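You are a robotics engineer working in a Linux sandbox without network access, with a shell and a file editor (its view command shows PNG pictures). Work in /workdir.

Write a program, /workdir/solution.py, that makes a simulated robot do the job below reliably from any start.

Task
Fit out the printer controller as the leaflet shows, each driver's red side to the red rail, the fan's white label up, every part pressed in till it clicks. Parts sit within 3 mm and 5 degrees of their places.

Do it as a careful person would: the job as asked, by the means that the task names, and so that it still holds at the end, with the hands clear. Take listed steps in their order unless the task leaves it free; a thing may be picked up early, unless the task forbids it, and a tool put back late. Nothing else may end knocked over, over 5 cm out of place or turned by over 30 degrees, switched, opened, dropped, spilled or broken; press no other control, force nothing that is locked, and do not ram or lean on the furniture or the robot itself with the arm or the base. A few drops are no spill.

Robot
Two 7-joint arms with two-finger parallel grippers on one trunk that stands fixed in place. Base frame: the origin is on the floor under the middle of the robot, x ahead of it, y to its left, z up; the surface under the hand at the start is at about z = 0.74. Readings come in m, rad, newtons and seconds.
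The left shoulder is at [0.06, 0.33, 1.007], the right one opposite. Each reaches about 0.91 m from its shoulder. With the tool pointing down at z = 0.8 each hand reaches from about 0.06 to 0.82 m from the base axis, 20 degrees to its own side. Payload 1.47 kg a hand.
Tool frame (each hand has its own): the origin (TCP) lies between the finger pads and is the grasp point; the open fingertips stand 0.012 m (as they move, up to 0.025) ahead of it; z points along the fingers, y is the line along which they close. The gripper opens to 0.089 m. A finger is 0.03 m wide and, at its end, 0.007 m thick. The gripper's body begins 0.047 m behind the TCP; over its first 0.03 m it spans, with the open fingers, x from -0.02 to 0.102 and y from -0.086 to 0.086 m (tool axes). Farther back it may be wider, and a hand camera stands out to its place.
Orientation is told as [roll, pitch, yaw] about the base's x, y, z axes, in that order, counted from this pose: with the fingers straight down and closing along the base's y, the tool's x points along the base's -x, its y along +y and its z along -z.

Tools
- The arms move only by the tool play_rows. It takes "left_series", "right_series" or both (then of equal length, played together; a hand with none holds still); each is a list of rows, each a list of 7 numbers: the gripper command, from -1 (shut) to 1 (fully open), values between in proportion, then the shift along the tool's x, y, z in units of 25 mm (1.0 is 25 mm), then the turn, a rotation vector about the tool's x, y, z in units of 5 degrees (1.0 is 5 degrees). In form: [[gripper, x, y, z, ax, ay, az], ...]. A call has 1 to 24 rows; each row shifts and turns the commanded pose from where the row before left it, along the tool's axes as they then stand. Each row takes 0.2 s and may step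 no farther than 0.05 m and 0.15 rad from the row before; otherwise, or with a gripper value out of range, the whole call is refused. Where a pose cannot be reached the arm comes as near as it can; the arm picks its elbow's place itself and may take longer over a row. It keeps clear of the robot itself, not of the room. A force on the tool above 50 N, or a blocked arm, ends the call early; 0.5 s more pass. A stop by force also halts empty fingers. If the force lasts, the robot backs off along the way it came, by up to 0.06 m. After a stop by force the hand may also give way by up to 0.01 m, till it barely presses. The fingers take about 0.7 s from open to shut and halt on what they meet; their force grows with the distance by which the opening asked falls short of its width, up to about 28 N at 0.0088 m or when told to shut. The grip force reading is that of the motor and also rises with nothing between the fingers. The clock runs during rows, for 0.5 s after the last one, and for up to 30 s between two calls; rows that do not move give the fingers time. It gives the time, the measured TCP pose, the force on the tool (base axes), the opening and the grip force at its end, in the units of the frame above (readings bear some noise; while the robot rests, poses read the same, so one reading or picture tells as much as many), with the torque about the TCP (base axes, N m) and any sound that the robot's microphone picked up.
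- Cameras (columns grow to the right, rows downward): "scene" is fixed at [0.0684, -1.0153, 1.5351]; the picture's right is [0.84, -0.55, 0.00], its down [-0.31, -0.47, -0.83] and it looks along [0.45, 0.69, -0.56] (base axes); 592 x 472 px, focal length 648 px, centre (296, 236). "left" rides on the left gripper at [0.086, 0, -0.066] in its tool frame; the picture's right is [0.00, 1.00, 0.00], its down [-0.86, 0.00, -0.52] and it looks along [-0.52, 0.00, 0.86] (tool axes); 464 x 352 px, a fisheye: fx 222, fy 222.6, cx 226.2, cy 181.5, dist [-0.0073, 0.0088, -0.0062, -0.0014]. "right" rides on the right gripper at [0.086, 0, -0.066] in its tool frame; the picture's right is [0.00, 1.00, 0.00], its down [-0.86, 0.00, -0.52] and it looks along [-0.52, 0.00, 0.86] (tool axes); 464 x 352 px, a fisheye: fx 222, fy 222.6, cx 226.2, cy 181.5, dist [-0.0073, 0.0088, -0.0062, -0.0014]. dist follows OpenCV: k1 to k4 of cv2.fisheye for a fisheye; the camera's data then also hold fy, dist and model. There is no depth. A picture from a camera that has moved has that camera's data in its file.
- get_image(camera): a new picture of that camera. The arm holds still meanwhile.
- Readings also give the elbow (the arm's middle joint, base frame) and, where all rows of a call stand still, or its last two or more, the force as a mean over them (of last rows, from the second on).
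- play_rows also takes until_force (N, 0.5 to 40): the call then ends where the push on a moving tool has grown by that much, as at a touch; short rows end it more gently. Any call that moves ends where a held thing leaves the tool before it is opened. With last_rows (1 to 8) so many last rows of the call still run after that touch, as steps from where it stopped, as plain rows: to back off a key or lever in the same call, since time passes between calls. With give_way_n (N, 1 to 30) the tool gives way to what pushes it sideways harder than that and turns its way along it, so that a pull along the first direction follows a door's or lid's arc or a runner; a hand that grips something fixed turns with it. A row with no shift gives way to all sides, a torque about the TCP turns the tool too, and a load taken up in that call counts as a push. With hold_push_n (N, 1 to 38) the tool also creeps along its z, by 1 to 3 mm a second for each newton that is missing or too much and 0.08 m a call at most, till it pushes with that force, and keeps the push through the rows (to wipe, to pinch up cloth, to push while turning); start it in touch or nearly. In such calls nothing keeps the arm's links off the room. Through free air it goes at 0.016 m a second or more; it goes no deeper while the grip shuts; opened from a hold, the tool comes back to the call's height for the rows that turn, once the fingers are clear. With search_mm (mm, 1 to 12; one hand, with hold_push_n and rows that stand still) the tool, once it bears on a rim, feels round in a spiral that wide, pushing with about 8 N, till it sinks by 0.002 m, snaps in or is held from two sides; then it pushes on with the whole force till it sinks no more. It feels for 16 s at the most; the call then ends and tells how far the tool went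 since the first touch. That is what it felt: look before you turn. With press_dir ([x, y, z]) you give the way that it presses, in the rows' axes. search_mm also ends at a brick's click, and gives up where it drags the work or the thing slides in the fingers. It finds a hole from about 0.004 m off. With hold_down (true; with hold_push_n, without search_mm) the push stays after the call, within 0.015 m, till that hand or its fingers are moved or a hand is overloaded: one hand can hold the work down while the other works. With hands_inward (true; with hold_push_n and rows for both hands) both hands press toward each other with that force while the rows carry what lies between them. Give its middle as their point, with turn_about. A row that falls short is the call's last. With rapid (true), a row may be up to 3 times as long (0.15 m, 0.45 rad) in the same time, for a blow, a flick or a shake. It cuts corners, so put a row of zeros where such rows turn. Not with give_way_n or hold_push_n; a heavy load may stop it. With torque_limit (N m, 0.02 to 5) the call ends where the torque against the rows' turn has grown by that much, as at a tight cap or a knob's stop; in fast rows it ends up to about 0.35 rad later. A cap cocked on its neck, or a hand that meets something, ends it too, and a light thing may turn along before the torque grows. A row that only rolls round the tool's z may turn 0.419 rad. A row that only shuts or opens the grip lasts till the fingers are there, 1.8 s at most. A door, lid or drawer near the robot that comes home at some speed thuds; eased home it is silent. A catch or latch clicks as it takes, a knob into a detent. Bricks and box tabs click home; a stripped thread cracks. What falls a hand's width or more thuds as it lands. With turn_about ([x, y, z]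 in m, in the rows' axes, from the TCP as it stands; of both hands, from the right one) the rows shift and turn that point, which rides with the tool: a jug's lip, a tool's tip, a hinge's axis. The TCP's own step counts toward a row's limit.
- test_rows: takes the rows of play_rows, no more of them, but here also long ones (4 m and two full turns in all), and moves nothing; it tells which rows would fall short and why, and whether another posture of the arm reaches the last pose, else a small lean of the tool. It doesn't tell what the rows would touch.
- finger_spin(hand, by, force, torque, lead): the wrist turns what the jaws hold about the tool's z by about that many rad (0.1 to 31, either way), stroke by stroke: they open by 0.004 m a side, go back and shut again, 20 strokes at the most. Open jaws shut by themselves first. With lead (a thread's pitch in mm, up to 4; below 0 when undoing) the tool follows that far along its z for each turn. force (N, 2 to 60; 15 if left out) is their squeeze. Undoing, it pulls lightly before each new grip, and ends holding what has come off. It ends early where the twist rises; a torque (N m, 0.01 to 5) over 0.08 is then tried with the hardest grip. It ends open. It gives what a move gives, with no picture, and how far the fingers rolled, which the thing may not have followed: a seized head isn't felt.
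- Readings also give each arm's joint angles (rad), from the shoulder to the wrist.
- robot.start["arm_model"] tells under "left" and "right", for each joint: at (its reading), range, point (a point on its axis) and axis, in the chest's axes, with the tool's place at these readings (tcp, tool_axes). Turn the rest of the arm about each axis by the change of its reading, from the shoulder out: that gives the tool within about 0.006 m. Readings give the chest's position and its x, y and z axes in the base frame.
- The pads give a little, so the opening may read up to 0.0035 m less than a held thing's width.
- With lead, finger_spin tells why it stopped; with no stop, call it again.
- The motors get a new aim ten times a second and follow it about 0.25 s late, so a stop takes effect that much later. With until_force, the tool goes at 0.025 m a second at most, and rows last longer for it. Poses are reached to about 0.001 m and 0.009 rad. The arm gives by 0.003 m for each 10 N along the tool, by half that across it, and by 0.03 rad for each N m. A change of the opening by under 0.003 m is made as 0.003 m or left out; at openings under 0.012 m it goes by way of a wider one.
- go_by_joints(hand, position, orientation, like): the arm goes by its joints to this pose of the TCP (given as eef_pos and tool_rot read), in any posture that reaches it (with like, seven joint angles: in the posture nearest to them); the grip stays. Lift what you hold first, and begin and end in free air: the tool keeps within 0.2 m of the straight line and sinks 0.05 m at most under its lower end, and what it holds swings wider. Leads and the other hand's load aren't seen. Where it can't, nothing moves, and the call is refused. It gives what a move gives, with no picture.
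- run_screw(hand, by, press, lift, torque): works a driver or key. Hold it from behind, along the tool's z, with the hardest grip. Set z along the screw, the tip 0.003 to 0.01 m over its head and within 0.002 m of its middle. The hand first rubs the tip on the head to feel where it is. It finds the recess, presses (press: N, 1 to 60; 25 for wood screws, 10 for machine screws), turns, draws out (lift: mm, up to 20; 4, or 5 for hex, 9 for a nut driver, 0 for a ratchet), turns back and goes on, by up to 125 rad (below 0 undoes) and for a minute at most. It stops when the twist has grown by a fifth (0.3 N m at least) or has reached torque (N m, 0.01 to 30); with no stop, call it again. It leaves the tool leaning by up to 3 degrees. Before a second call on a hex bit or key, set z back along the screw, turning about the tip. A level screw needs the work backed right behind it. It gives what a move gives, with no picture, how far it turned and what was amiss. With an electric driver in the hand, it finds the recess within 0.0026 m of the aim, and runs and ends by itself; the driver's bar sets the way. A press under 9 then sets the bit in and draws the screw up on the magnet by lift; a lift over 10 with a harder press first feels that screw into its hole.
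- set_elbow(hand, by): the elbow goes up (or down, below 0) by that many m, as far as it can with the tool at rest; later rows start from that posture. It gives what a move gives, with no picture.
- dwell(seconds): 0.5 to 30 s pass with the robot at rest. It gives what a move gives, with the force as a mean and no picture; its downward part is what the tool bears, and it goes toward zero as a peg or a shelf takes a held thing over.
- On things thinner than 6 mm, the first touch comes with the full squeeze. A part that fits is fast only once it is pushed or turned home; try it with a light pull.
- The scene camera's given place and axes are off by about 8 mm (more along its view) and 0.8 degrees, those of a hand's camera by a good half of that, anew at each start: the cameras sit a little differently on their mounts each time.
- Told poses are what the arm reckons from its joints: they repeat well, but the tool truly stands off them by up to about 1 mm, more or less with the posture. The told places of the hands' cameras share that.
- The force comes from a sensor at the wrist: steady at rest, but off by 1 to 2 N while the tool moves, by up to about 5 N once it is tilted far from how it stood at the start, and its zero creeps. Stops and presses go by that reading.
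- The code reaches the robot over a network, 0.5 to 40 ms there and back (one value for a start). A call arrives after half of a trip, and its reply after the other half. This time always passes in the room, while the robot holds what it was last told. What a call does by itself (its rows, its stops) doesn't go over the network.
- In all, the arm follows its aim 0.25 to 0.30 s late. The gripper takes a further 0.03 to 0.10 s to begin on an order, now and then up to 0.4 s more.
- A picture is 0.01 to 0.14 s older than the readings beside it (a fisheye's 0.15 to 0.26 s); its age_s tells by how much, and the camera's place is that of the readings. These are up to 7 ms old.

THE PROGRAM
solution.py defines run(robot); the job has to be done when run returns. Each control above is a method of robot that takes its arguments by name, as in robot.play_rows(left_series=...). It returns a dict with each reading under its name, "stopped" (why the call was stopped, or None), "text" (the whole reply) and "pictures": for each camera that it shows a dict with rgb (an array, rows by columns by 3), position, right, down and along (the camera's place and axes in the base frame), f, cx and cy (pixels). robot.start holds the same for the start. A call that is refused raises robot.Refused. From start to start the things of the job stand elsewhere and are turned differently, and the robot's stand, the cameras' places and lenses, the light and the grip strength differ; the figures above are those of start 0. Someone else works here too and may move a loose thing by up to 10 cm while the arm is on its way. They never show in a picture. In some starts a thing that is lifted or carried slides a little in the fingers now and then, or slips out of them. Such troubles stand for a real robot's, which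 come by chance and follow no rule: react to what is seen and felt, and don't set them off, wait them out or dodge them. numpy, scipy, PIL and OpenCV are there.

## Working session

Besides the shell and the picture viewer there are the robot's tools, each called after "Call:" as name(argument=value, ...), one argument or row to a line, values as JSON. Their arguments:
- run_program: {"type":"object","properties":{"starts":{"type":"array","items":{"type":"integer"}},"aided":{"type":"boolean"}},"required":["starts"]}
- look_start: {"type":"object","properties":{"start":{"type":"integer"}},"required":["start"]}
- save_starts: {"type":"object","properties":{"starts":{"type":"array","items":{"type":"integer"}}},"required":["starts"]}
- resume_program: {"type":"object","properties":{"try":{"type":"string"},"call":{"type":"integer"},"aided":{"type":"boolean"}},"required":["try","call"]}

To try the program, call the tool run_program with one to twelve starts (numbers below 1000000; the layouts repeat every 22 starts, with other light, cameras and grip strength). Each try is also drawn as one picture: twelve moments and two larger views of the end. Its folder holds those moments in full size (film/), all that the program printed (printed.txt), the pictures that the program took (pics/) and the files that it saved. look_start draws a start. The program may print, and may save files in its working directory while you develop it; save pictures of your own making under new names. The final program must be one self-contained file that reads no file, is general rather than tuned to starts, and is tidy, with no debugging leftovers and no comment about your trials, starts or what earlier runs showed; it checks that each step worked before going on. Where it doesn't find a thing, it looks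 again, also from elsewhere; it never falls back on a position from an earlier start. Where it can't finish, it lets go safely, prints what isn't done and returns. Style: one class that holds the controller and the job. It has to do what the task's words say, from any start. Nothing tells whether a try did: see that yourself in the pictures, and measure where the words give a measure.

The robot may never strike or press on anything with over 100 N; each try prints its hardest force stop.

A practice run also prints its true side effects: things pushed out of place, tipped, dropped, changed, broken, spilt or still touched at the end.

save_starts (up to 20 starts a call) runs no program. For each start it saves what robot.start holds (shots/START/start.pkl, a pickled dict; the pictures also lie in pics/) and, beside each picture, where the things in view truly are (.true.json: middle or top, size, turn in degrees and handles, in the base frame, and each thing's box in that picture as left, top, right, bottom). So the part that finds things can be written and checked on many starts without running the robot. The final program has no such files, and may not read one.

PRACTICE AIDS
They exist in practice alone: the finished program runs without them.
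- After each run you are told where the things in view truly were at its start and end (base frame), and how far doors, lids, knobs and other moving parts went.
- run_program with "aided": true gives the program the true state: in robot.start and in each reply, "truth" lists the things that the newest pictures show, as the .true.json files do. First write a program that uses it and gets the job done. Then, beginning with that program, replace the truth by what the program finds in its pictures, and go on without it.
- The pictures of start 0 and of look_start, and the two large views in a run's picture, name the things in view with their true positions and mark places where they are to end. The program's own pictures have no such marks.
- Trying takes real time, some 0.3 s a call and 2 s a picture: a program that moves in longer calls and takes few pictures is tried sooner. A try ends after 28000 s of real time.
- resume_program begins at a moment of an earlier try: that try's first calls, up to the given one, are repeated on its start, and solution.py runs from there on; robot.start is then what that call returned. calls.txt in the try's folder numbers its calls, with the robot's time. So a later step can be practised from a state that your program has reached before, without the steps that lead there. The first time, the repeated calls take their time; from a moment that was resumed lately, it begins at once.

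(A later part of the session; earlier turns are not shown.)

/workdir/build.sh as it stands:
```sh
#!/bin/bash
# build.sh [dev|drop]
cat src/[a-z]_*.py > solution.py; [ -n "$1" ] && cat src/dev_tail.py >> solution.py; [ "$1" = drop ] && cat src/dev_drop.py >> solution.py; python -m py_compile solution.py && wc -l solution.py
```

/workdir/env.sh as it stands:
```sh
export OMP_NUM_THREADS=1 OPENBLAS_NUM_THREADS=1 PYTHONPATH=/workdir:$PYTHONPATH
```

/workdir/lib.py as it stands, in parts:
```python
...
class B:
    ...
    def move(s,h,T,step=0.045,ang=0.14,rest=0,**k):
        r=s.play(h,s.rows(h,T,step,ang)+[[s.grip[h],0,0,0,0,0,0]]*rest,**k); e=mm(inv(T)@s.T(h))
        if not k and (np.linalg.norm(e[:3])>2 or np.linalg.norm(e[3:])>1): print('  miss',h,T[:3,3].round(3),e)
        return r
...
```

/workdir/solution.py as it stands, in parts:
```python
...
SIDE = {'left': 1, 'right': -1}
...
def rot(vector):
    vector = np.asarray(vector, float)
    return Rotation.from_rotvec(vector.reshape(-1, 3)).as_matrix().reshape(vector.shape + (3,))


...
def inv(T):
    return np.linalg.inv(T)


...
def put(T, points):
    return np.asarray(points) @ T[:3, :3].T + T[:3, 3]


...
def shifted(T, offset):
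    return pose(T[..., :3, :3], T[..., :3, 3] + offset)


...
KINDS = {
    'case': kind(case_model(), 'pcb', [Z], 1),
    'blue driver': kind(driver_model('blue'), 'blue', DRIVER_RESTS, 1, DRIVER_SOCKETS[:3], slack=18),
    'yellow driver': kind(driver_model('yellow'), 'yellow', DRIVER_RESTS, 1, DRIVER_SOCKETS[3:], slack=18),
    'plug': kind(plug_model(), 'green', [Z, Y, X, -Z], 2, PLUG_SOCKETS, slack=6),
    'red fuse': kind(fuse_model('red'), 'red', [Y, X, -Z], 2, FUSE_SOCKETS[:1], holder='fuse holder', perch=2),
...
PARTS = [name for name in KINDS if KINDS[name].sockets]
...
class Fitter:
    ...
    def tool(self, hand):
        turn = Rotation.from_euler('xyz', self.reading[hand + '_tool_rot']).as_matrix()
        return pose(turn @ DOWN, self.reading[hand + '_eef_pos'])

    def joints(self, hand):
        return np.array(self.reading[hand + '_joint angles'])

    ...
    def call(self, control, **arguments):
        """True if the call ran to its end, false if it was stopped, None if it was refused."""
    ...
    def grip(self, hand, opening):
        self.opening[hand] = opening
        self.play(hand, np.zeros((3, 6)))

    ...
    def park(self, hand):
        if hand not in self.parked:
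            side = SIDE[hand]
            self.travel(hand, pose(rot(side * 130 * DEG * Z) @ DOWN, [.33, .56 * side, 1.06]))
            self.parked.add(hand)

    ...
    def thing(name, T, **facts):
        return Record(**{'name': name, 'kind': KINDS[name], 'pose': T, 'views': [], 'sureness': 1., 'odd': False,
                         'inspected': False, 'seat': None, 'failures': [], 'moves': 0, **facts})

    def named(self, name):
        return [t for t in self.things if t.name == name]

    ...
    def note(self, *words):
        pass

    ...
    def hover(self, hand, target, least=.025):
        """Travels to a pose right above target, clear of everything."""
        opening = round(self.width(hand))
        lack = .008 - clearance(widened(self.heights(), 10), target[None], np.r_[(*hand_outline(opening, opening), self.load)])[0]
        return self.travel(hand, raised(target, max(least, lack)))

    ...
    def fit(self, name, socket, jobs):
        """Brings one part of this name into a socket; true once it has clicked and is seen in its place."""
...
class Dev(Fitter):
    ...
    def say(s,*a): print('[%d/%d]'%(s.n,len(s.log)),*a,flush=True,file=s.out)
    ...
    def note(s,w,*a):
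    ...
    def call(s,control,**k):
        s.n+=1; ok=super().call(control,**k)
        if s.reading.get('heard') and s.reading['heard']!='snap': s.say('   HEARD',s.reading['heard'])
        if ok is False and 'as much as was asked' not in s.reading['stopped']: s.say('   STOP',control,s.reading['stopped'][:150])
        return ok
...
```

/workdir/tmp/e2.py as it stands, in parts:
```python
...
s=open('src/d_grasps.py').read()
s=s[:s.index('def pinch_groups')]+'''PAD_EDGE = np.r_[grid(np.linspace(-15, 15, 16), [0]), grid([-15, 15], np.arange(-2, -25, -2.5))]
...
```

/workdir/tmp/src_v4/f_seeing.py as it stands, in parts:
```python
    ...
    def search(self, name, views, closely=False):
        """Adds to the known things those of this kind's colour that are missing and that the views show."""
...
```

View /workdir/tmp/show.png

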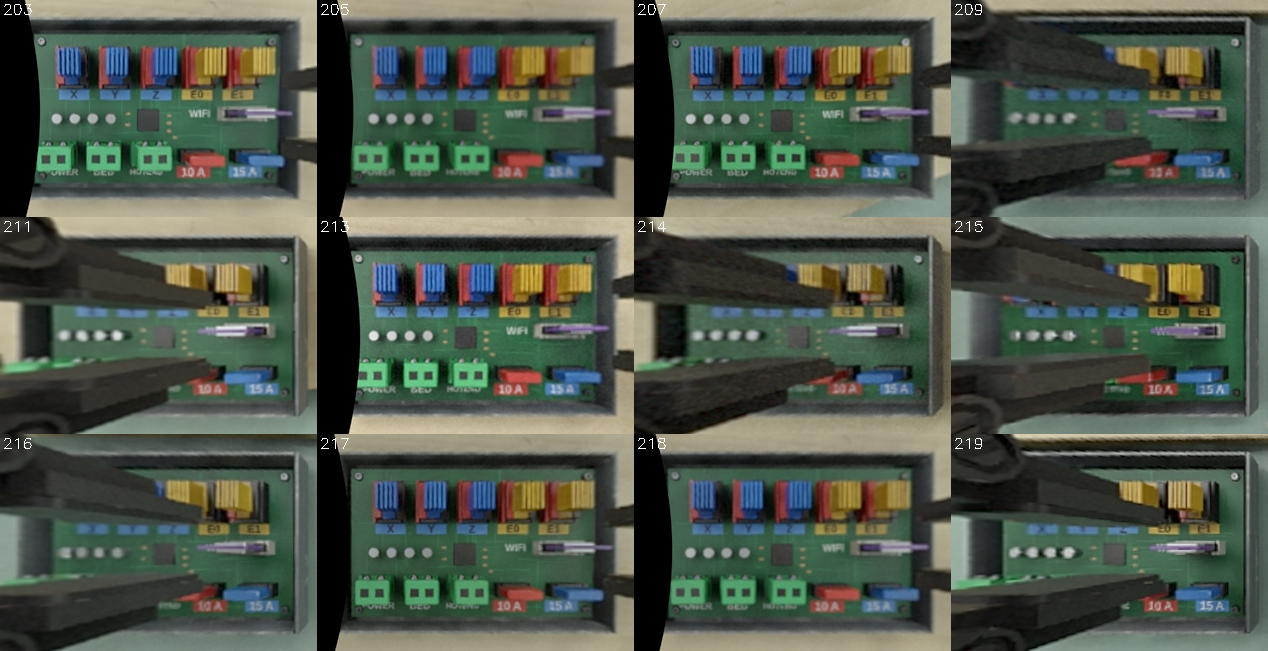

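```bash
cd /workdir; . ./env.sh; grep -h "confirm.*driver" runs/020*/log.txt | python -c "
import sys,re
n=b=0
for l in sys.stdin:
    m=re.search(r'yaw \[\((\S+), (\d+)\).*\] (\S+)$',l); n+=1
    if not m or abs((float(m[1])-float(m[3])+180)%360-180)>2 or int(m[2])>2: b+=1; print(l)
print(n,b)"; for s in 213 217 219; do grep -B2 -A2 "STOP play_rows" runs/020_start$s/log.txt | cut -c1-140; done;  echo; grep -v "^  *[a-z]" runs/020_start209/log.txt | sed -n 63,125p | cut -c1-130 | grep -v "track\|press"
```

```text
60 0
[162/24]   lower [-0.6 -0.  -0.1] [-0.1  0.1 -0.2] F [ 0.1 -0.7  0.3]  w26.0
[163/24]   gripped 17.2 want 16.4
[169/24]    STOP play_rows stopped in row 3 (left hand): the held thing left the tool; the commanded pose is now the measured one
[169/24]   lower [-0.1 -0.6 24.5] [ 0.4 -0.  -0.4] F [ 0.  -0.4 -0.5] stop w0.0
[180/26] inspect blue driver@[ 420 -246  748] t102 s2.0 TRUE[ 1.   0.2 -0.3] t103 | 0:t102:c38 -232:t102:c38 -573:t104:c15 -675:t104:c15
--
[258/35]   lower [ 0.   0.2 -0.1] [ 0.2 -0.1  0. ] F [0.1 0.  0.2]  w30.0
[259/35]   gripped 20.8 want 20.7
[265/35]    STOP play_rows stopped in row 5 (right hand): the held thing left the tool; the commanded pose is now the measured one
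[265/35]   lower [ 0.3 -0.  11.8] [ 0.5 -0.2 -0. ] F [0.  0.1 0. ] stop w0.0
[275/37] inspect blue driver NOT FOUND at [ 386. -239.  748.] | 
[255/37]   lower [ 0.2 -0.7 -0.8] [-0.1 -0.  -0. ] F [-0.3  0.8 -1.1]  w30.0
[256/37]   gripped 14.4 want 13.9
[257/37]    STOP play_rows stopped in row 5 (right hand): the held thing left the tool; the commanded pose is now the measured one
[268/39] inspect yellow driver@[ 617 -397  760] t102 s2.3 TRUE[ 0.  -0.9 -0.3] t103 | 0:t102:c47 o-100:t104:c47 o-108:t105:c45 o-126:t106:c4
[268/39]  plan yellow driver right w21 [-75 -28   0]>[-120   57] t18 gap0.9 [399. 238.] c4.4
--
[762/101]   lower [-0.4 -0.5  0.3] [ 0.2 -0.2  0.1] F [-0.3  0.1 -1. ]  w17.3
[763/101]   gripped 5.5 want 4.8
[764/101]    STOP play_rows stopped in row 5 (right hand): the held thing left the tool; the commanded pose is now the measured one
[774/103] inspect blue fuse@[544 116 754] t90 s2.1 TRUE[ 0.4 -1.2 -0.6] t90 | 0:t90:c41 o-47:t90:c41 o-88:t79:c44 o-156:t81:c41 o-235:t105
[774/103]  plan blue fuse right w19 [-120   20    0]>[-150   20] t89 gap0.0 [396. 249.] c9.7
[388/55]   lower [-0.5  0.1  0.2] [ 0.4 -0.  -0.3] F [0.4 0.5 0.4]  w26.9
[389/55]   gripped 17.9 want 17.3
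[390/55]    STOP play_rows stopped in row 6 (right hand): the held thing left the tool; the commanded pose is now the measured one
[400/57] inspect plug@[ 666 -355  758] t89 s2.4 TRUE[0.5 0.6 0.2] t90 | 0:t89:c47 o-107:t90:c46 o-117:t89:c46 o-119:t90:c46 o-127:t9
[400/57]  plan plug right w17 [ 22 -15   0]>[120 -15] t89 gap4.6 [ 407. -249.] c4.6

[274/50] survey 
[284/52] inspect blue driver@[764 181 760] t102 s2.1 TRUE[-0.1  0.3 -0.3] t103 | 0:t102:c37 o-69:t106:c40 o-86:t102:c36 o-179:t106
[284/52]  plan blue driver left w21 [-175   27    0]>[60 27] t102 gap4.4 [451. 250.] c5.8
[289/53]  plan blue driver left w21 [-175   27    0]>[60 27] t102 gap2.9 [451. 250.] c4.8
[293/53]   lower [-0.4 -0.1 -0.1] [ 0.  -0.1 -0. ] F [ 0.  -0.4  0.4]  w29.6
[294/53]   gripped 20.8 want 20.7
[301/53]   lower [-0.2 -0.2  0.6] [ 0.  -0.  -0.4] F [-0.2 -0.5  0. ] stop w20.8
[305/54]   set down blue driver@[446 241 748] t102 s2.4 TRUE[ 0.1 -0.1 -0.3] t103 ok [ 0.1 -0.1  0. ] 0:t102:c30 -412:t104:c30 -41
[305/54]  plan blue driver right w14 [-121   58    0]>[-165  -33] t12 gap3.3 [ 433. -223.] c4.3
[313/55]  plan blue driver right w14 [-121   58    0]>[-165  -33] t12 gap3.3 [ 433. -223.] c3.1
[317/55]   lower [ 0.6 -0.3 -0.3] [-0.  -0.1 -0.3] F [-0.9  0.2  0.1]  w30.4
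[318/55]   gripped 14.0 want 13.9
[326/55]   lower [-0.1 -0.2  1.8] [ 0.  -0.1 -0. ] F [-1.   0.1  0.2] stop w14.0
[330/56]   set down blue driver@[ 431 -224  751] t0 s2.4 TRUE[-2.1 -0.6  0.2] t0 ok [-0.1  0.4  0. ] 0:t0:c30 -321:t0:c30 -429:t0:
[330/56]  plan blue driver left w14 [-165    0    0]>[90  1] t0 gap13.1 SEAT c1.9
[337/57]  plan blue driver left w14 [-165    0    0]>[90  1] t0 gap13.1 SEAT c0.7
[341/57]   lower [-0.4  0.4  0.1] [-0.2  0.2  0.4] F [ 0.  -0.5  0.3]  w29.9
[342/57]   gripped 14.0 want 13.9
[347/58]   slide [-0.1 -0.5  0.5] TRUE[-0.2  1.1  0.3] t1
[350/58]   lower [0.3 1.  6.9] [0.4 0.3 0.1] F [0.2 0.  0.1] stop w14.0
[357/59]   confirm blue driver@[698  75 773] t0 s2.4 TRUE[-0.2  1.  -1.7] t0 off [-0.7  0.2  0.2  0.5 -0.1  0.2] s1.7 c0.32 yaw [(
[357/59] FITTED blue driver (0, 25)
[357/59] case shift [-120.   16.    0.] ['yellow driver']
[364/61] inspect yellow driver@[585 122 748] t102 s2.3 TRUE[-1.  -0.1 -0.4] t103 | 0:t102:c47 o-83:t103:c48 o-89:t102:c48 o-117:t1
[364/61]  plan yellow driver left w14 [101   3   0]>[-45   3] t102 gap4.2 [438. 249.] c1.6
[369/62]  plan yellow driver left w14 [101   3   0]>[-45   3] t102 gap4.2 [438. 249.] c0.6
[373/62]   lower [ 0.5  0.1 -0.8] [ 0.2 -0.3 -0.4] F [ 0.  -0.4  0.3]  w29.9
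[374/62]   gripped 14.0 want 13.9
[381/62]   lower [0.4 0.  0.4] [-0.2  0.2 -0.2] F [-0.1 -0.6  0.5] stop w14.0
[385/63]   set down yellow driver@[446 241 748] t102 s1.1 TRUE[ 0.4  0.2 -0.3] t103 ok [0.4 0.2 0. ] 0:t102:c30 -132:t102:c30 -476
[385/63] case shift [-128.    8.    0.] []
[393/64]   lower [ 0.1 -0.8  0.3] [-0.1  0.2  0.4] F [ 0.2 -0.2  0.1]  w13.3
[395/64]    STOP play_rows stopped in row 23 (left hand): the held thing left the tool; the commanded pose is now the measured one
[395/64]   drag [42.1 -2.7  0.6] [0.  0.1 0.1] F [-0.4 -0.5  0. ] stop w0.0
[398/64] OVERVIEW
[432/72] survey 
[438/74] inspect case@[599  80 757] t8 s1.7 TRUE[-1.  -0.8  0. ] t9 | 0:t8:c30
[438/74] case shift [-48.   0.   0.] []
[448/75]   lower [ 0.2 -0.1 -0.4] [ 0.1  0.  -0.2] F [ 0.2 -0.4  0.2]  w12.7
[450/75]   drag [5.9 1.5 1.8] [-0.1 -0.4  0. ] F [-5.3  0.5  3.3] stop w3.1
[453/75] OVERVIEW
[487/83] survey 
[493/85] inspect case@[556  81 750] t0 s1.8 TRUE[-1.1 -1.2 -0. ] t0 | 0:t0:c30 -20738:t1:c30
[493/85]  plan yellow driver right w14 [-45  58   0]>[-165  -33] t12 gap4.5 [ 448. -238.] c4.4
[498/86]  plan yellow driver right w14 [-45  58   0]>[-165  -33] t12 gap4.5 [ 448. -238.] c3.4
[502/86]   lower [ 0.4  0.4 -0.3] [-0.1  0.1 -0.1] F [0.2 0.3 0.1]  w29.9
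[503/86]   gripped 14.0 want 13.9
```

```bash
cd /workdir; . ./env.sh; grep -B3 -A9 "ROUGH" runs/020_start209/log.txt | cut -c1-150 | head -30; grep -B4 -A3 "TRAVEL FAILED" runs/020_start205/log.txt | cut -c1-200;  grep -B2 -A2 "177/26.*TRAVEL FAILED" runs/020_start219/log.txt | cut -c1-200
```

```text
[900/134]   confirm red fuse@[528  58 759] t0 s2.7 TRUE[ 0.2  0.2 -2.2] t0 off [-0.4  0.1  0.1  0.1  0.1  0. ] s2.9 c0.42 yaw [(90.0, 0)] -90
[900/134] FITTED red fuse (24, -29)
[907/136] inspect blue fuse@[608 -23 742] t89 s2.0 TRUE[-0.5 -0.4 -0.6] t90 | 0:t89:c32 o-69:t88:c31 -142:t89:c19 o-191:t80:c27 -211:t89:c
[907/136]  plan blue fuse left w21/28 [-146    0    0] ROUGH c-3.2
[912/137]   track case@[557  82 750] t0 s1.8 TRUE[-0.5 -0.3  0. ] t0 moved [-0.5 -0.2  1.7] [ 0.2 -0.2 -0.1] s1.7 a10065 c0.22
[912/137]   track blue fuse@[607 -23 742] t90 s2.0 TRUE[-1.  -0.4 -0.7] t90 moved [-0.5 -0.1 -0. ] [-0.  -0.  -2.6] s1.9 a323 c0.15
[912/137]  plan blue fuse left w20/27 [-152    0    0] ROUGH c-3.8
[916/137]   lower [-0.  -0.3 -0.6] [ 0.1  0.1 -0.3] F [ 0.1 -0.3  0.2] stop w26.8
[917/137]   gripped 20.8 want 20.3
[918/137] SET ASIDE blue fuse w20.8
[925/137]   lower [0.1 0.3 0.1] [ 0.1 -0.2 -0.1] F [ 0.3 -0.3  0.5] stop w20.8
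[929/138]   set down blue fuse@[431 242 742] t89 s2.1 TRUE[ 0.3  0.2 -0.6] t90 ok [ 0.3  1.2 -0. ] 0:t89:c30 -252:t90:c30 -373:t90:c30 -394:t90:c30 -4
[929/138]  plan blue fuse right w19 [-152   60    0]>[  0 -30] t0 gap0.0 holder c5.2
[937/139]   track blue fuse@[432 241 742] t89 s2.1 TRUE[ 1.4 -1.  -0.7] t90 moved [ 1.1 -1.2 -0.1] [-0. -0. -1.] s1.8 a346 c0.38
[937/139]  plan blue fuse right w19 [-153   60    0]>[  0 -30] t0 gap0.0 holder c4.0
[941/139]   lower [-0.4 -0.1  0. ] [ 0.1 -0.   0.1] F [0.4 0.5 0.1] stop w28.3
[263/36]   confirm blue driver@[574 -38 774] t0 s2.6 TRUE[ 0.   1.9 -1.9] t0 off [-1.4  0.1  0.3  0.1 -0.1  0.2] s1.9 c0.35 yaw [(-90.0, 0)] -90
[263/36] FITTED blue driver (0, 25)
[273/38] inspect yellow driver@[ 642 -326  759] t102 s2.2 TRUE[-0.6  0.9 -0.6] t103 | o0:t104:c42 o-14:t107:c43 o-26:t106:c44 -71:t102:c36 -423:t1
[273/38]  plan yellow driver right w21 [161 -28   0]>[-120   57] t18 gap0.9 [384. 238.] c4.7
[274/38]    TRAVEL FAILED right [ 655.1 -330.4  806.8] [161 -28   0] at [ 625.1 -300.3  817.1] [120   0   0]
[274/38]  plan yellow driver right w14 [161   2   0]>[-60   2] t102 gap3.7 [ 391. -248.] c5.3
[279/39]   track yellow driver@[ 643 -326  759] t102 s2.2 TRUE[ 0.3  0.6 -1. ] t103 moved [ 0.9 -0.3 -0.4] [-0. -0. -1.] s2.2 a459 c0.48
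[279/39]  plan yellow driver right w14 [160   2   0]>[-60   2] t102 gap3.7 [ 391. -248.] c4.3
[175/26]   confirm blue driver@[670 -18 773] t0 s2.1 TRUE[ 0.1 -0.6 -1.9] t0 off [ 0.9 -0.1  0.2  0.3 -0.2  0.2] s2.1 c0.42 yaw [(-88.0, 0)] -88
[175/26] FITTED blue driver (-26, 25)
[177/26]    TRAVEL FAILED right [ 709.2 -331.9  812.4] [-120    0    0] at [ 709.9 -335.2  813.6] [-120    0    0]
[185/28] inspect blue driver@[ 727 -307  760] t102 s2.4 TRUE[ 0.2  0.6 -0.2] t103 | 0:t102:c45 o-56:t105:c44 o-104:t103:c42 -343:t102:c45 o-347:
[185/28]  plan blue driver right w14 [-32 -12   0]>[120 -12] t102 gap3.4 [ 406. -248.] c5.5
```

```bash
cd /workdir; . ./env.sh; cat > src/dev_drop.py <<'EOF'
class GiveUp(Exception): pass
Plain=Dev
class Dev(Plain):
    def run(s):
        s.rng=np.random.default_rng(int(abs(s.joints('left')).sum()*1e5)+int(s.robot.start['pictures']['left']['rgb'].sum()))
        jobs=[(name,socket) for name in PARTS for socket in KINDS[name].sockets]
        P={'blue driver':0,'yellow driver':0,'plug':0,'red fuse':1,'blue fuse':1,'wifi module':1,'lid':2,'fan':2}; failed=[]
        for i,job in enumerate(jobs):
            if 'lid' in failed: break
            s.quota=int(P[job[0]])+int(s.rng.random()<P[job[0]]%1); s.count=0; s.job=job[0]
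            try: ok=s.fit(*job,jobs[i:])
            except GiveUp: ok=False
            if ok: s.note('fitted',*job)
            else:
                s.say('GAVE UP',*job); failed.append(job[0])
                for t in s.named(job[0]): t.seat=Record(base='case',pose=inv(s.named('case')[0].pose)@t.pose)
        for hand in SIDE: s.park(hand)
        print('Not fitted: '+str(failed) if failed else 'All parts are fitted.')
    def transfer(s,thing,seat):
        s.count+=1
        if s.count>15: raise GiveUp
        return super().transfer(thing,seat)
    def deliver(s,thing,move):
        if not(move.seat and s.quota): return super().deliver(thing,move)
        s.quota-=1; hand=move.hand; big=thing.name in('lid','fan')
        aim=put(move.base.pose,np.r_[s.rng.uniform(-1,1,2)*(([.02,.02] if s.quota else [.1,.09]) if big else [.07,.042]),0])
        step=rot(s.rng.uniform(0,6.3)*Z)@X*s.rng.uniform(0,.02)
        target=move.end@move.grasp; target=shifted(target,(aim-target[:3,3])*[1,1,0]-2*step+Z*s.rng.uniform(.035,.06 if big else .075))
        if s.hover(hand,target,0):
            d=list(s.tool(hand)[:3,:3].T@step/.025)+[0,0,0]; g=min(1,(move.width+14)/44.5-1)
            s.call('play_rows',**{hand+'_series':[[-1]+d]+[[g]+d]*4}); s.grip(hand,0)
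            s.say('DRILL',thing.name,put(inv(move.base.pose),aim)*1e3)
        return False
EOF
./build.sh drop; python -c "
import solution"
```

```text
1857 solution.py
```

Call:
run_program(
  starts=[221,224,225,227,228,229,232,233,235,236,239,240],
  aided=true,
)

```text
start 221: the program ran to its end; ended at 3550 s after 2023 calls; force stops 6, the hardest at 63 N; side effects: none; picture: runs/021_start221/film.png
truly, at the start (base frame, m): controller case middle [0.653, 0.018, 0.762], turned -91.0 degrees; driver module middle [0.822, -0.199, 0.76], turned -115.0 degrees; driver module middle [0.517, -0.058, 0.748], turned -133.0 degrees; driver module middle [0.713, -0.284, 0.76], turned -71.0 degrees; driver module middle [0.53, 0.05, 0.748], turned -142.0 degrees; driver module middle [0.812, -0.24, 0.76], turned -104.0 degrees; terminal plug middle [0.699, -0.215, 0.758], turned 99.0 degrees; terminal plug middle [0.718, -0.329, 0.749], turned -133.0 degrees; terminal plug middle [0.782, -0.279, 0.758], turned 63.0 degrees; flat fuse middle [0.613, 0.33, 0.755], turned 132.0 degrees; flat fuse middle [0.59, 0.157, 0.755], turned 4.0 degrees; wifi module middle [0.611, 0.254, 0.767], turned -91.0 degrees; controller lid middle [0.71, 0.294, 0.774], turned -92.0 degrees; lid fan middle [0.81, -0.088, 0.762], turned -21.0 degrees; controller kit board middle [0.713, 0.017, 0.75], turned -91.0 degrees; microfibre cloth middle [0.708, -0.463, 0.76], its own corners [[0.696, -0.448, 0.741], [0.653, -0.533, 0.741], [0.78, -0.477, 0.741], [0.773, -0.36, 0.741]], 22% lying open
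truly, at the end (base frame, m): controller case middle [0.645, 0.021, 0.762], turned -91.0 degrees; driver module middle [0.67, 0.021, 0.775], turned -91.0 degrees; flat fuse middle [0.643, 0.005, 0.765], turned -155.0 degrees; controller lid middle [0.645, 0.021, 0.788], turned -91.0 degrees; lid fan middle [0.659, -0.02, 0.815], turned -180.0 degrees
Not fitted: ['blue fuse', 'fan']
calls 2023 pics 322 cpu 847 clock 3550.3 MB 411 real 5587

start 224: the program ran to its end; ended at 2878 s after 1771 calls; force stops 0; side effects: none; picture: runs/021_start224/film.png
truly, at the start (base frame, m): controller case middle [0.599, 0.01, 0.762], turned -90.0 degrees; driver module middle [0.766, -0.196, 0.76], turned 149.0 degrees; driver module middle [0.494, -0.151, 0.748], turned -73.0 degrees; driver module middle [0.698, -0.311, 0.76], turned -8.0 degrees; driver module middle [0.478, 0.097, 0.748], turned 63.0 degrees; driver module middle [0.616, -0.296, 0.76], turned 180.0 degrees; terminal plug middle [0.722, -0.204, 0.758], turned 109.0 degrees; terminal plug middle [0.818, -0.127, 0.75], turned 1.0 degrees; terminal plug middle [0.723, -0.171, 0.758], turned -4.0 degrees; flat fuse middle [0.5, 0.073, 0.743], turned -69.0 degrees; flat fuse middle [0.505, 0.281, 0.743], turned -170.0 degrees; wifi module middle [0.554, 0.245, 0.767], turned -90.0 degrees; controller lid middle [0.705, 0.261, 0.774], turned -161.0 degrees; lid fan middle [0.722, 0.073, 0.762], turned 75.0 degrees; controller kit board middle [0.659, 0.01, 0.75], turned -90.0 degrees
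truly, at the end (base frame, m): controller case middle [0.599, 0.01, 0.762], turned -90.0 degrees; controller lid middle [0.599, 0.01, 0.788], turned -90.0 degrees; lid fan middle [0.613, 0.03, 0.82], turned 91.0 degrees
Not fitted: ['fan']
calls 1771 pics 279 cpu 538 clock 2878.1 MB 405 real 4431

start 225: the program ran to its end; ended at 2954 s after 1795 calls; force stops 2, the hardest at 62 N; side effects: none; picture: runs/021_start225/film.png
truly, at the start (base frame, m): controller case middle [0.549, -0.04, 0.762], turned -90.0 degrees; driver module middle [0.688, -0.232, 0.76], turned -59.0 degrees; driver module middle [0.448, 0.074, 0.748], turned 52.0 degrees; driver module middle [0.695, -0.27, 0.76], turned 18.0 degrees; driver module middle [0.427, -0.147, 0.748], turned -161.0 degrees; driver module middle [0.544, -0.344, 0.76], turned -15.0 degrees; terminal plug middle [0.598, -0.17, 0.758], turned 44.0 degrees; terminal plug middle [0.597, -0.307, 0.758], turned 3.0 degrees; terminal plug middle [0.705, -0.17, 0.758], turned -166.0 degrees; flat fuse middle [0.428, 0.007, 0.743], turned -20.0 degrees; flat fuse middle [0.406, -0.03, 0.743], turned 176.0 degrees; wifi module middle [0.504, 0.195, 0.767], turned -90.0 degrees; controller lid middle [0.643, 0.157, 0.774], turned 28.0 degrees; lid fan middle [0.684, -0.103, 0.762], turned -19.0 degrees; controller kit board middle [0.609, -0.04, 0.75], turned -90.0 degrees
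truly, at the end (base frame, m): controller case middle [0.546, -0.038, 0.762], turned -90.0 degrees; controller lid middle [0.546, -0.038, 0.788], turned -90.0 degrees; lid fan middle [0.546, -0.038, 0.809], turned 90.0 degrees; microfibre cloth middle [0.608, -0.513, 0.76], its own corners [[0.596, -0.498, 0.741], [0.553, -0.582, 0.741], [0.68, -0.527, 0.741], [0.673, -0.41, 0.741]], 22% lying open
All parts are fitted.
calls 1795 pics 269 cpu 544 clock 2953.6 MB 395 real 4493

start 227: the program ran to its end; ended at 3362 s after 1912 calls; force stops 0; side effects: none; picture: runs/021_start227/film.png
truly, at the start (base frame, m): controller case middle [0.549, -0.04, 0.762], turned -90.0 degrees; driver module middle [0.658, -0.368, 0.76], turned -157.0 degrees; driver module middle [0.411, -0.069, 0.748], turned 156.0 degrees; driver module middle [0.599, -0.361, 0.76], turned -5.0 degrees; driver module middle [0.458, -0.059, 0.753], turned -174.0 degrees; driver module middle [0.643, -0.327, 0.76], turned -20.0 degrees; terminal plug middle [0.738, -0.237, 0.758], turned -139.0 degrees; terminal plug middle [0.535, -0.343, 0.758], turned 87.0 degrees; terminal plug middle [0.501, -0.317, 0.758], turned 71.0 degrees; flat fuse middle [0.424, 0.11, 0.743], turned 47.0 degrees; flat fuse middle [0.508, 0.243, 0.755], turned 42.0 degrees; wifi module middle [0.504, 0.195, 0.767], turned -90.0 degrees; controller lid middle [0.66, 0.158, 0.774], turned 57.0 degrees; lid fan middle [0.665, 0.002, 0.762], turned -139.0 degrees; controller kit board middle [0.609, -0.04, 0.75], turned -90.0 degrees; microfibre cloth middle [0.608, -0.513, 0.76], its own corners [[0.597, -0.498, 0.741], [0.553, -0.582, 0.741], [0.681, -0.526, 0.741], [0.673, -0.409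, 0.741]], 22% lying open
truly, at the end (base frame, m): controller case middle [0.55, -0.039, 0.762], turned -90.0 degrees; controller lid middle [0.55, -0.039, 0.788], turned 90.0 degrees; microfibre cloth middle [0.608, -0.513, 0.76], its own corners [[0.597, -0.498, 0.741], [0.553, -0.582, 0.741], [0.681, -0.526, 0.741], [0.673, -0.409, 0.741]], 22% lying open
Not fitted: ['blue fuse', 'fan']
calls 1912 pics 303 cpu 869 clock 3362.3 MB 402 real 5332

start 228: the program ran to its end; ended at 3138 s after 1919 calls; force stops 0; side effects: none; picture: runs/021_start228/film.png
truly, at the start (base frame, m): controller case middle [0.649, -0.04, 0.762], turned -90.0 degrees; driver module middle [0.733, -0.329, 0.76], turned 7.0 degrees; driver module middle [0.5, -0.212, 0.748], turned -138.0 degrees; driver module middle [0.769, -0.328, 0.76], turned 47.0 degrees; driver module middle [0.545, -0.096, 0.748], turned -88.0 degrees; driver module middle [0.826, -0.236, 0.76], turned 97.0 degrees; terminal plug middle [0.772, -0.185, 0.758], turned 33.0 degrees; terminal plug middle [0.7, -0.279, 0.758], turned -72.0 degrees; terminal plug middle [0.604, -0.325, 0.758], turned 50.0 degrees; flat fuse middle [0.545, -0.13, 0.743], turned -126.0 degrees; flat fuse middle [0.518, 0.097, 0.743], turned -180.0 degrees; wifi module middle [0.604, 0.195, 0.767], turned -90.0 degrees; controller lid middle [0.751, 0.195, 0.774], turned 45.0 degrees; lid fan middle [0.8, -0.112, 0.762], turned 14.0 degrees; microfibre cloth middle [0.708, -0.513, 0.76], its own corners [[0.696, -0.498, 0.741], [0.653, -0.583, 0.741], [0.78, -0.527, 0.741], [0.773, -0.41, 0.741]], 22% lying open; controller kit board middle [0.709, -0.04, 0.75], turned -90.0 degrees
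truly, at the end (base frame, m): controller case middle [0.496, -0.029, 0.75], turned -92.0 degrees; controller lid middle [0.496, -0.029, 0.776], turned -92.0 degrees; lid fan middle [0.496, -0.029, 0.797], turned -2.0 degrees
All parts are fitted.
calls 1919 pics 262 cpu 489 clock 3138.4 MB 358 real 4620

start 229: the program ran to its end; ended at 2708 s after 1652 calls; force stops 0; side effects: none; picture: runs/021_start229/film.png
truly, at the start (base frame, m): controller case middle [0.549, -0.006, 0.762], turned -112.0 degrees; driver module middle [0.652, -0.311, 0.76], turned -62.0 degrees; driver module middle [0.416, -0.149, 0.748], turned -154.0 degrees; driver module middle [0.694, -0.261, 0.76], turned 19.0 degrees; driver module middle [0.43, 0.04, 0.748], turned 13.0 degrees; driver module middle [0.677, -0.16, 0.76], turned 100.0 degrees; terminal plug middle [0.717, -0.149, 0.758], turned 110.0 degrees; terminal plug middle [0.595, -0.146, 0.758], turned -22.0 degrees; terminal plug middle [0.588, -0.217, 0.758], turned -66.0 degrees; flat fuse middle [0.526, -0.16, 0.755], turned 108.0 degrees; flat fuse middle [0.546, 0.154, 0.755], turned -72.0 degrees; wifi module middle [0.499, 0.245, 0.767], turned -90.0 degrees; controller lid middle [0.661, 0.214, 0.774], turned -167.0 degrees; lid fan middle [0.731, 0.02, 0.762], turned -20.0 degrees; controller kit board middle [0.606, 0.01, 0.75], turned -90.0 degrees
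truly, at the end (base frame, m): lid fan middle [0.549, -0.006, 0.809], turned 68.0 degrees; microfibre cloth middle [0.608, -0.463, 0.76], its own corners [[0.596, -0.448, 0.741], [0.553, -0.532, 0.741], [0.68, -0.477, 0.741], [0.673, -0.36, 0.741]], 22% lying open
All parts are fitted.
calls 1652 pics 243 cpu 487 clock 2708.3 MB 398 real 4108

start 232: the program ran to its end; ended at 2529 s after 1580 calls; force stops 0; side effects: none; picture: runs/021_start232/film.png
truly, at the start (base frame, m): controller case middle [0.584, 0.001, 0.762], turned 5.0 degrees; driver module middle [0.657, -0.338, 0.748], turned -92.0 degrees; driver module middle [0.52, -0.108, 0.76], turned -115.0 degrees; driver module middle [0.747, -0.261, 0.76], turned -32.0 degrees; driver module middle [0.492, -0.178, 0.748], turned 40.0 degrees; driver module middle [0.542, -0.293, 0.76], turned -59.0 degrees; terminal plug middle [0.78, -0.212, 0.758], turned -46.0 degrees; terminal plug middle [0.659, -0.187, 0.758], turned 115.0 degrees; terminal plug middle [0.732, -0.194, 0.758], turned 14.0 degrees; flat fuse middle [0.574, 0.148, 0.755], turned 85.0 degrees; flat fuse middle [0.463, -0.025, 0.743], turned -159.0 degrees; wifi module middle [0.554, 0.245, 0.767], turned -90.0 degrees; controller lid middle [0.708, 0.19, 0.774], turned 87.0 degrees; lid fan middle [0.715, -0.025, 0.762], turned 105.0 degrees; controller kit board middle [0.659, 0.01, 0.75], turned -90.0 degrees
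truly, at the end (base frame, m): controller case middle [0.601, 0.01, 0.762], turned 5.0 degrees; controller lid middle [0.601, 0.01, 0.788], turned 5.0 degrees; lid fan middle [0.601, 0.01, 0.809], turned -175.0 degrees
All parts are fitted.
calls 1580 pics 227 cpu 440 clock 2529.4 MB 390 real 3793

start 233: the program ran to its end; ended at 2221 s after 1322 calls; force stops 0; side effects: none; picture: runs/021_start233/film.png
truly, at the start (base frame, m): controller case middle [0.568, 0.0, 0.762], turned -94.0 degrees; driver module middle [0.734, -0.259, 0.76], turned 73.0 degrees; driver module middle [0.556, -0.218, 0.76], turned 77.0 degrees; driver module middle [0.66, -0.235, 0.76], turned -137.0 degrees; driver module middle [0.476, 0.026, 0.748], turned 164.0 degrees; driver module middle [0.735, -0.223, 0.76], turned -91.0 degrees; terminal plug middle [0.553, -0.264, 0.758], turned -56.0 degrees; terminal plug middle [0.618, -0.185, 0.758], turned -120.0 degrees; terminal plug middle [0.639, -0.127, 0.758], turned 98.0 degrees; flat fuse middle [0.537, -0.142, 0.755], turned -133.0 degrees; flat fuse middle [0.52, 0.216, 0.755], turned 115.0 degrees; wifi module middle [0.554, 0.245, 0.767], turned -90.0 degrees; controller lid middle [0.739, 0.266, 0.774], turned -78.0 degrees; lid fan middle [0.785, 0.029, 0.762], turned 121.0 degrees; controller kit board middle [0.659, 0.01, 0.75], turned -90.0 degrees
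truly, at the end (base frame, m): controller case middle [0.568, 0.0, 0.762], turned -94.0 degrees; controller lid middle [0.568, 0.0, 0.788], turned 86.0 degrees; lid fan middle [0.568, -0.007, 0.819], turned 15.0 degrees
Not fitted: ['fan']
calls 1322 pics 201 cpu 392 clock 2221.1 MB 406 real 3457

start 235: the program ran to its end; ended at 2664 s after 1631 calls; force stops 0; side effects: none; picture: runs/021_start235/film.png
truly, at the start (base frame, m): controller case middle [0.549, -0.04, 0.762], turned -90.0 degrees; driver module middle [0.551, -0.396, 0.75], turned -104.0 degrees; driver module middle [0.452, -0.285, 0.748], turned 29.0 degrees; driver module middle [0.733, -0.181, 0.76], turned -3.0 degrees; driver module middle [0.401, -0.057, 0.748], turned -169.0 degrees; driver module middle [0.529, -0.329, 0.76], turned -125.0 degrees; terminal plug middle [0.721, -0.265, 0.758], turned -2.0 degrees; terminal plug middle [0.662, -0.381, 0.751], turned -167.0 degrees; terminal plug middle [0.741, -0.223, 0.758], turned 28.0 degrees; flat fuse middle [0.547, 0.106, 0.755], turned -31.0 degrees; flat fuse middle [0.477, 0.092, 0.755], turned 75.0 degrees; wifi module middle [0.504, 0.195, 0.767], turned -90.0 degrees; controller lid middle [0.606, 0.213, 0.774], turned -179.0 degrees; lid fan middle [0.636, 0.105, 0.762], turned -21.0 degrees; controller kit board middle [0.609, -0.04, 0.75], turned -90.0 degrees
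truly, at the end (base frame, m): controller case middle [0.549, -0.04, 0.762], turned -90.0 degrees; controller lid middle [0.549, -0.04, 0.788], turned 90.0 degrees; lid fan middle [0.549, -0.04, 0.809], turned 90.0 degrees; microfibre cloth middle [0.608, -0.513, 0.76], its own corners [[0.596, -0.498, 0.741], [0.553, -0.582, 0.741], [0.68, -0.527, 0.741], [0.673, -0.41, 0.741]], 22% lying open
All parts are fitted.
calls 1631 pics 249 cpu 454 clock 2664.2 MB 402 real 4022

start 236: the program ran to its end; ended at 3114 s after 1827 calls; force stops 2, the hardest at 62 N; side effects: none; picture: runs/021_start236/film.png
truly, at the start (base frame, m): controller case middle [0.602, -0.15, 0.762], turned -90.0 degrees; driver module middle [0.634, -0.468, 0.76], turned 10.0 degrees; driver module middle [0.578, -0.376, 0.76], turned -42.0 degrees; driver module middle [0.749, -0.407, 0.76], turned 37.0 degrees; driver module middle [0.508, -0.265, 0.748], turned 68.0 degrees; driver module middle [0.772, -0.358, 0.76], turned 10.0 degrees; terminal plug middle [0.583, -0.418, 0.758], turned 98.0 degrees; terminal plug middle [0.499, -0.424, 0.749], turned 94.0 degrees; terminal plug middle [0.62, -0.349, 0.758], turned 118.0 degrees; flat fuse middle [0.502, -0.153, 0.743], turned 52.0 degrees; flat fuse middle [0.465, -0.165, 0.743], turned -54.0 degrees; wifi module middle [0.558, 0.085, 0.767], turned -90.0 degrees; controller lid middle [0.687, 0.145, 0.774], turned -51.0 degrees; lid fan middle [0.77, -0.198, 0.762], turned 139.0 degrees; microfibre cloth middle [0.658, -0.613, 0.76], its own corners [[0.647, -0.598, 0.741], [0.603, -0.682, 0.741], [0.731, -0.626, 0.741], [0.723, -0.509, 0.741]], 22% lying open; controller kit board middle [0.662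, -0.15, 0.75], turned -90.0 degrees
truly, at the end (base frame, m): controller case middle [0.602, -0.15, 0.762], turned -90.0 degrees; controller lid middle [0.602, -0.15, 0.788], turned -90.0 degrees; lid fan middle [0.601, -0.155, 0.82], turned 76.0 degrees; microfibre cloth middle [0.658, -0.613, 0.76], its own corners [[0.647, -0.598, 0.741], [0.603, -0.682, 0.741], [0.731, -0.626, 0.741], [0.723, -0.509, 0.741]], 22% lying open
Not fitted: ['wifi module', 'fan']
calls 1827 pics 301 cpu 687 clock 3113.7 MB 402 real 4786

start 239: the program ran to its end; ended at 3477 s after 2064 calls; force stops 3, the hardest at 78 N; side effects: none; picture: runs/021_start239/film.png
truly, at the start (base frame, m): controller case middle [0.599, -0.09, 0.762], turned -90.0 degrees; driver module middle [0.769, -0.36, 0.76], turned 173.0 degrees; driver module middle [0.49, -0.164, 0.748], turned 172.0 degrees; driver module middle [0.641, -0.219, 0.76], turned 146.0 degrees; driver module middle [0.466, -0.166, 0.748], turned 77.0 degrees; driver module middle [0.615, -0.4, 0.76], turned 99.0 degrees; terminal plug middle [0.697, -0.349, 0.758], turned 15.0 degrees; terminal plug middle [0.814, -0.226, 0.749], turned -72.0 degrees; terminal plug middle [0.735, -0.252, 0.758], turned -48.0 degrees; flat fuse middle [0.498, -0.071, 0.75], turned 87.0 degrees; flat fuse middle [0.572, 0.041, 0.755], turned -29.0 degrees; wifi module middle [0.554, 0.145, 0.767], turned -90.0 degrees; controller lid middle [0.713, 0.13, 0.774], turned 47.0 degrees; lid fan middle [0.788, -0.014, 0.762], turned 62.0 degrees
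truly, at the end (base frame, m): controller case middle [0.6, -0.09, 0.762], turned -90.0 degrees; wifi module middle [0.588, 0.026, 0.755], turned 94.0 degrees; controller lid middle [0.6, -0.09, 0.788], turned 90.0 degrees; lid fan middle [0.567, -0.039, 0.809], turned 3.0 degrees; microfibre cloth middle [0.658, -0.563, 0.76], its own corners [[0.646, -0.548, 0.741], [0.603, -0.633, 0.741], [0.73, -0.577, 0.741], [0.723, -0.46, 0.741]], 22% lying open
Not fitted: ['red fuse', 'wifi module', 'fan']
calls 2064 pics 365 cpu 764 clock 3476.8 MB 416 real 5282

start 240: the program ran to its end; ended at 3075 s after 1642 calls; force stops 0; side effects: none; picture: runs/021_start240/film.png
truly, at the start (base frame, m): controller case middle [0.603, 0.017, 0.762], turned -91.0 degrees; driver module middle [0.786, -0.137, 0.76], turned 51.0 degrees; driver module middle [0.497, -0.051, 0.75], turned -164.0 degrees; driver module middle [0.731, -0.283, 0.76], turned -176.0 degrees; driver module middle [0.484, 0.153, 0.748], turned 57.0 degrees; driver module middle [0.634, -0.356, 0.751], turned 85.0 degrees; terminal plug middle [0.742, -0.243, 0.758], turned -85.0 degrees; terminal plug middle [0.695, -0.274, 0.758], turned -2.0 degrees; terminal plug middle [0.724, -0.145, 0.758], turned 8.0 degrees; flat fuse middle [0.462, 0.046, 0.743], turned -53.0 degrees; flat fuse middle [0.535, 0.185, 0.755], turned 54.0 degrees; wifi module middle [0.564, 0.253, 0.767], turned -91.0 degrees; controller lid middle [0.657, 0.21, 0.774], turned 98.0 degrees; lid fan middle [0.769, 0.009, 0.762], turned -18.0 degrees; controller kit board middle [0.663, 0.016, 0.75], turned -91.0 degrees
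truly, at the end (base frame, m): controller case middle [0.603, 0.016, 0.762], turned -91.0 degrees; controller lid middle [0.603, 0.016, 0.788], turned 89.0 degrees; lid fan middle [0.613, 0.016, 0.816], turned 89.0 degrees
Not fitted: ['blue fuse', 'fan']
calls 1642 pics 272 cpu 857 clock 3074.6 MB 400 real 5112
```

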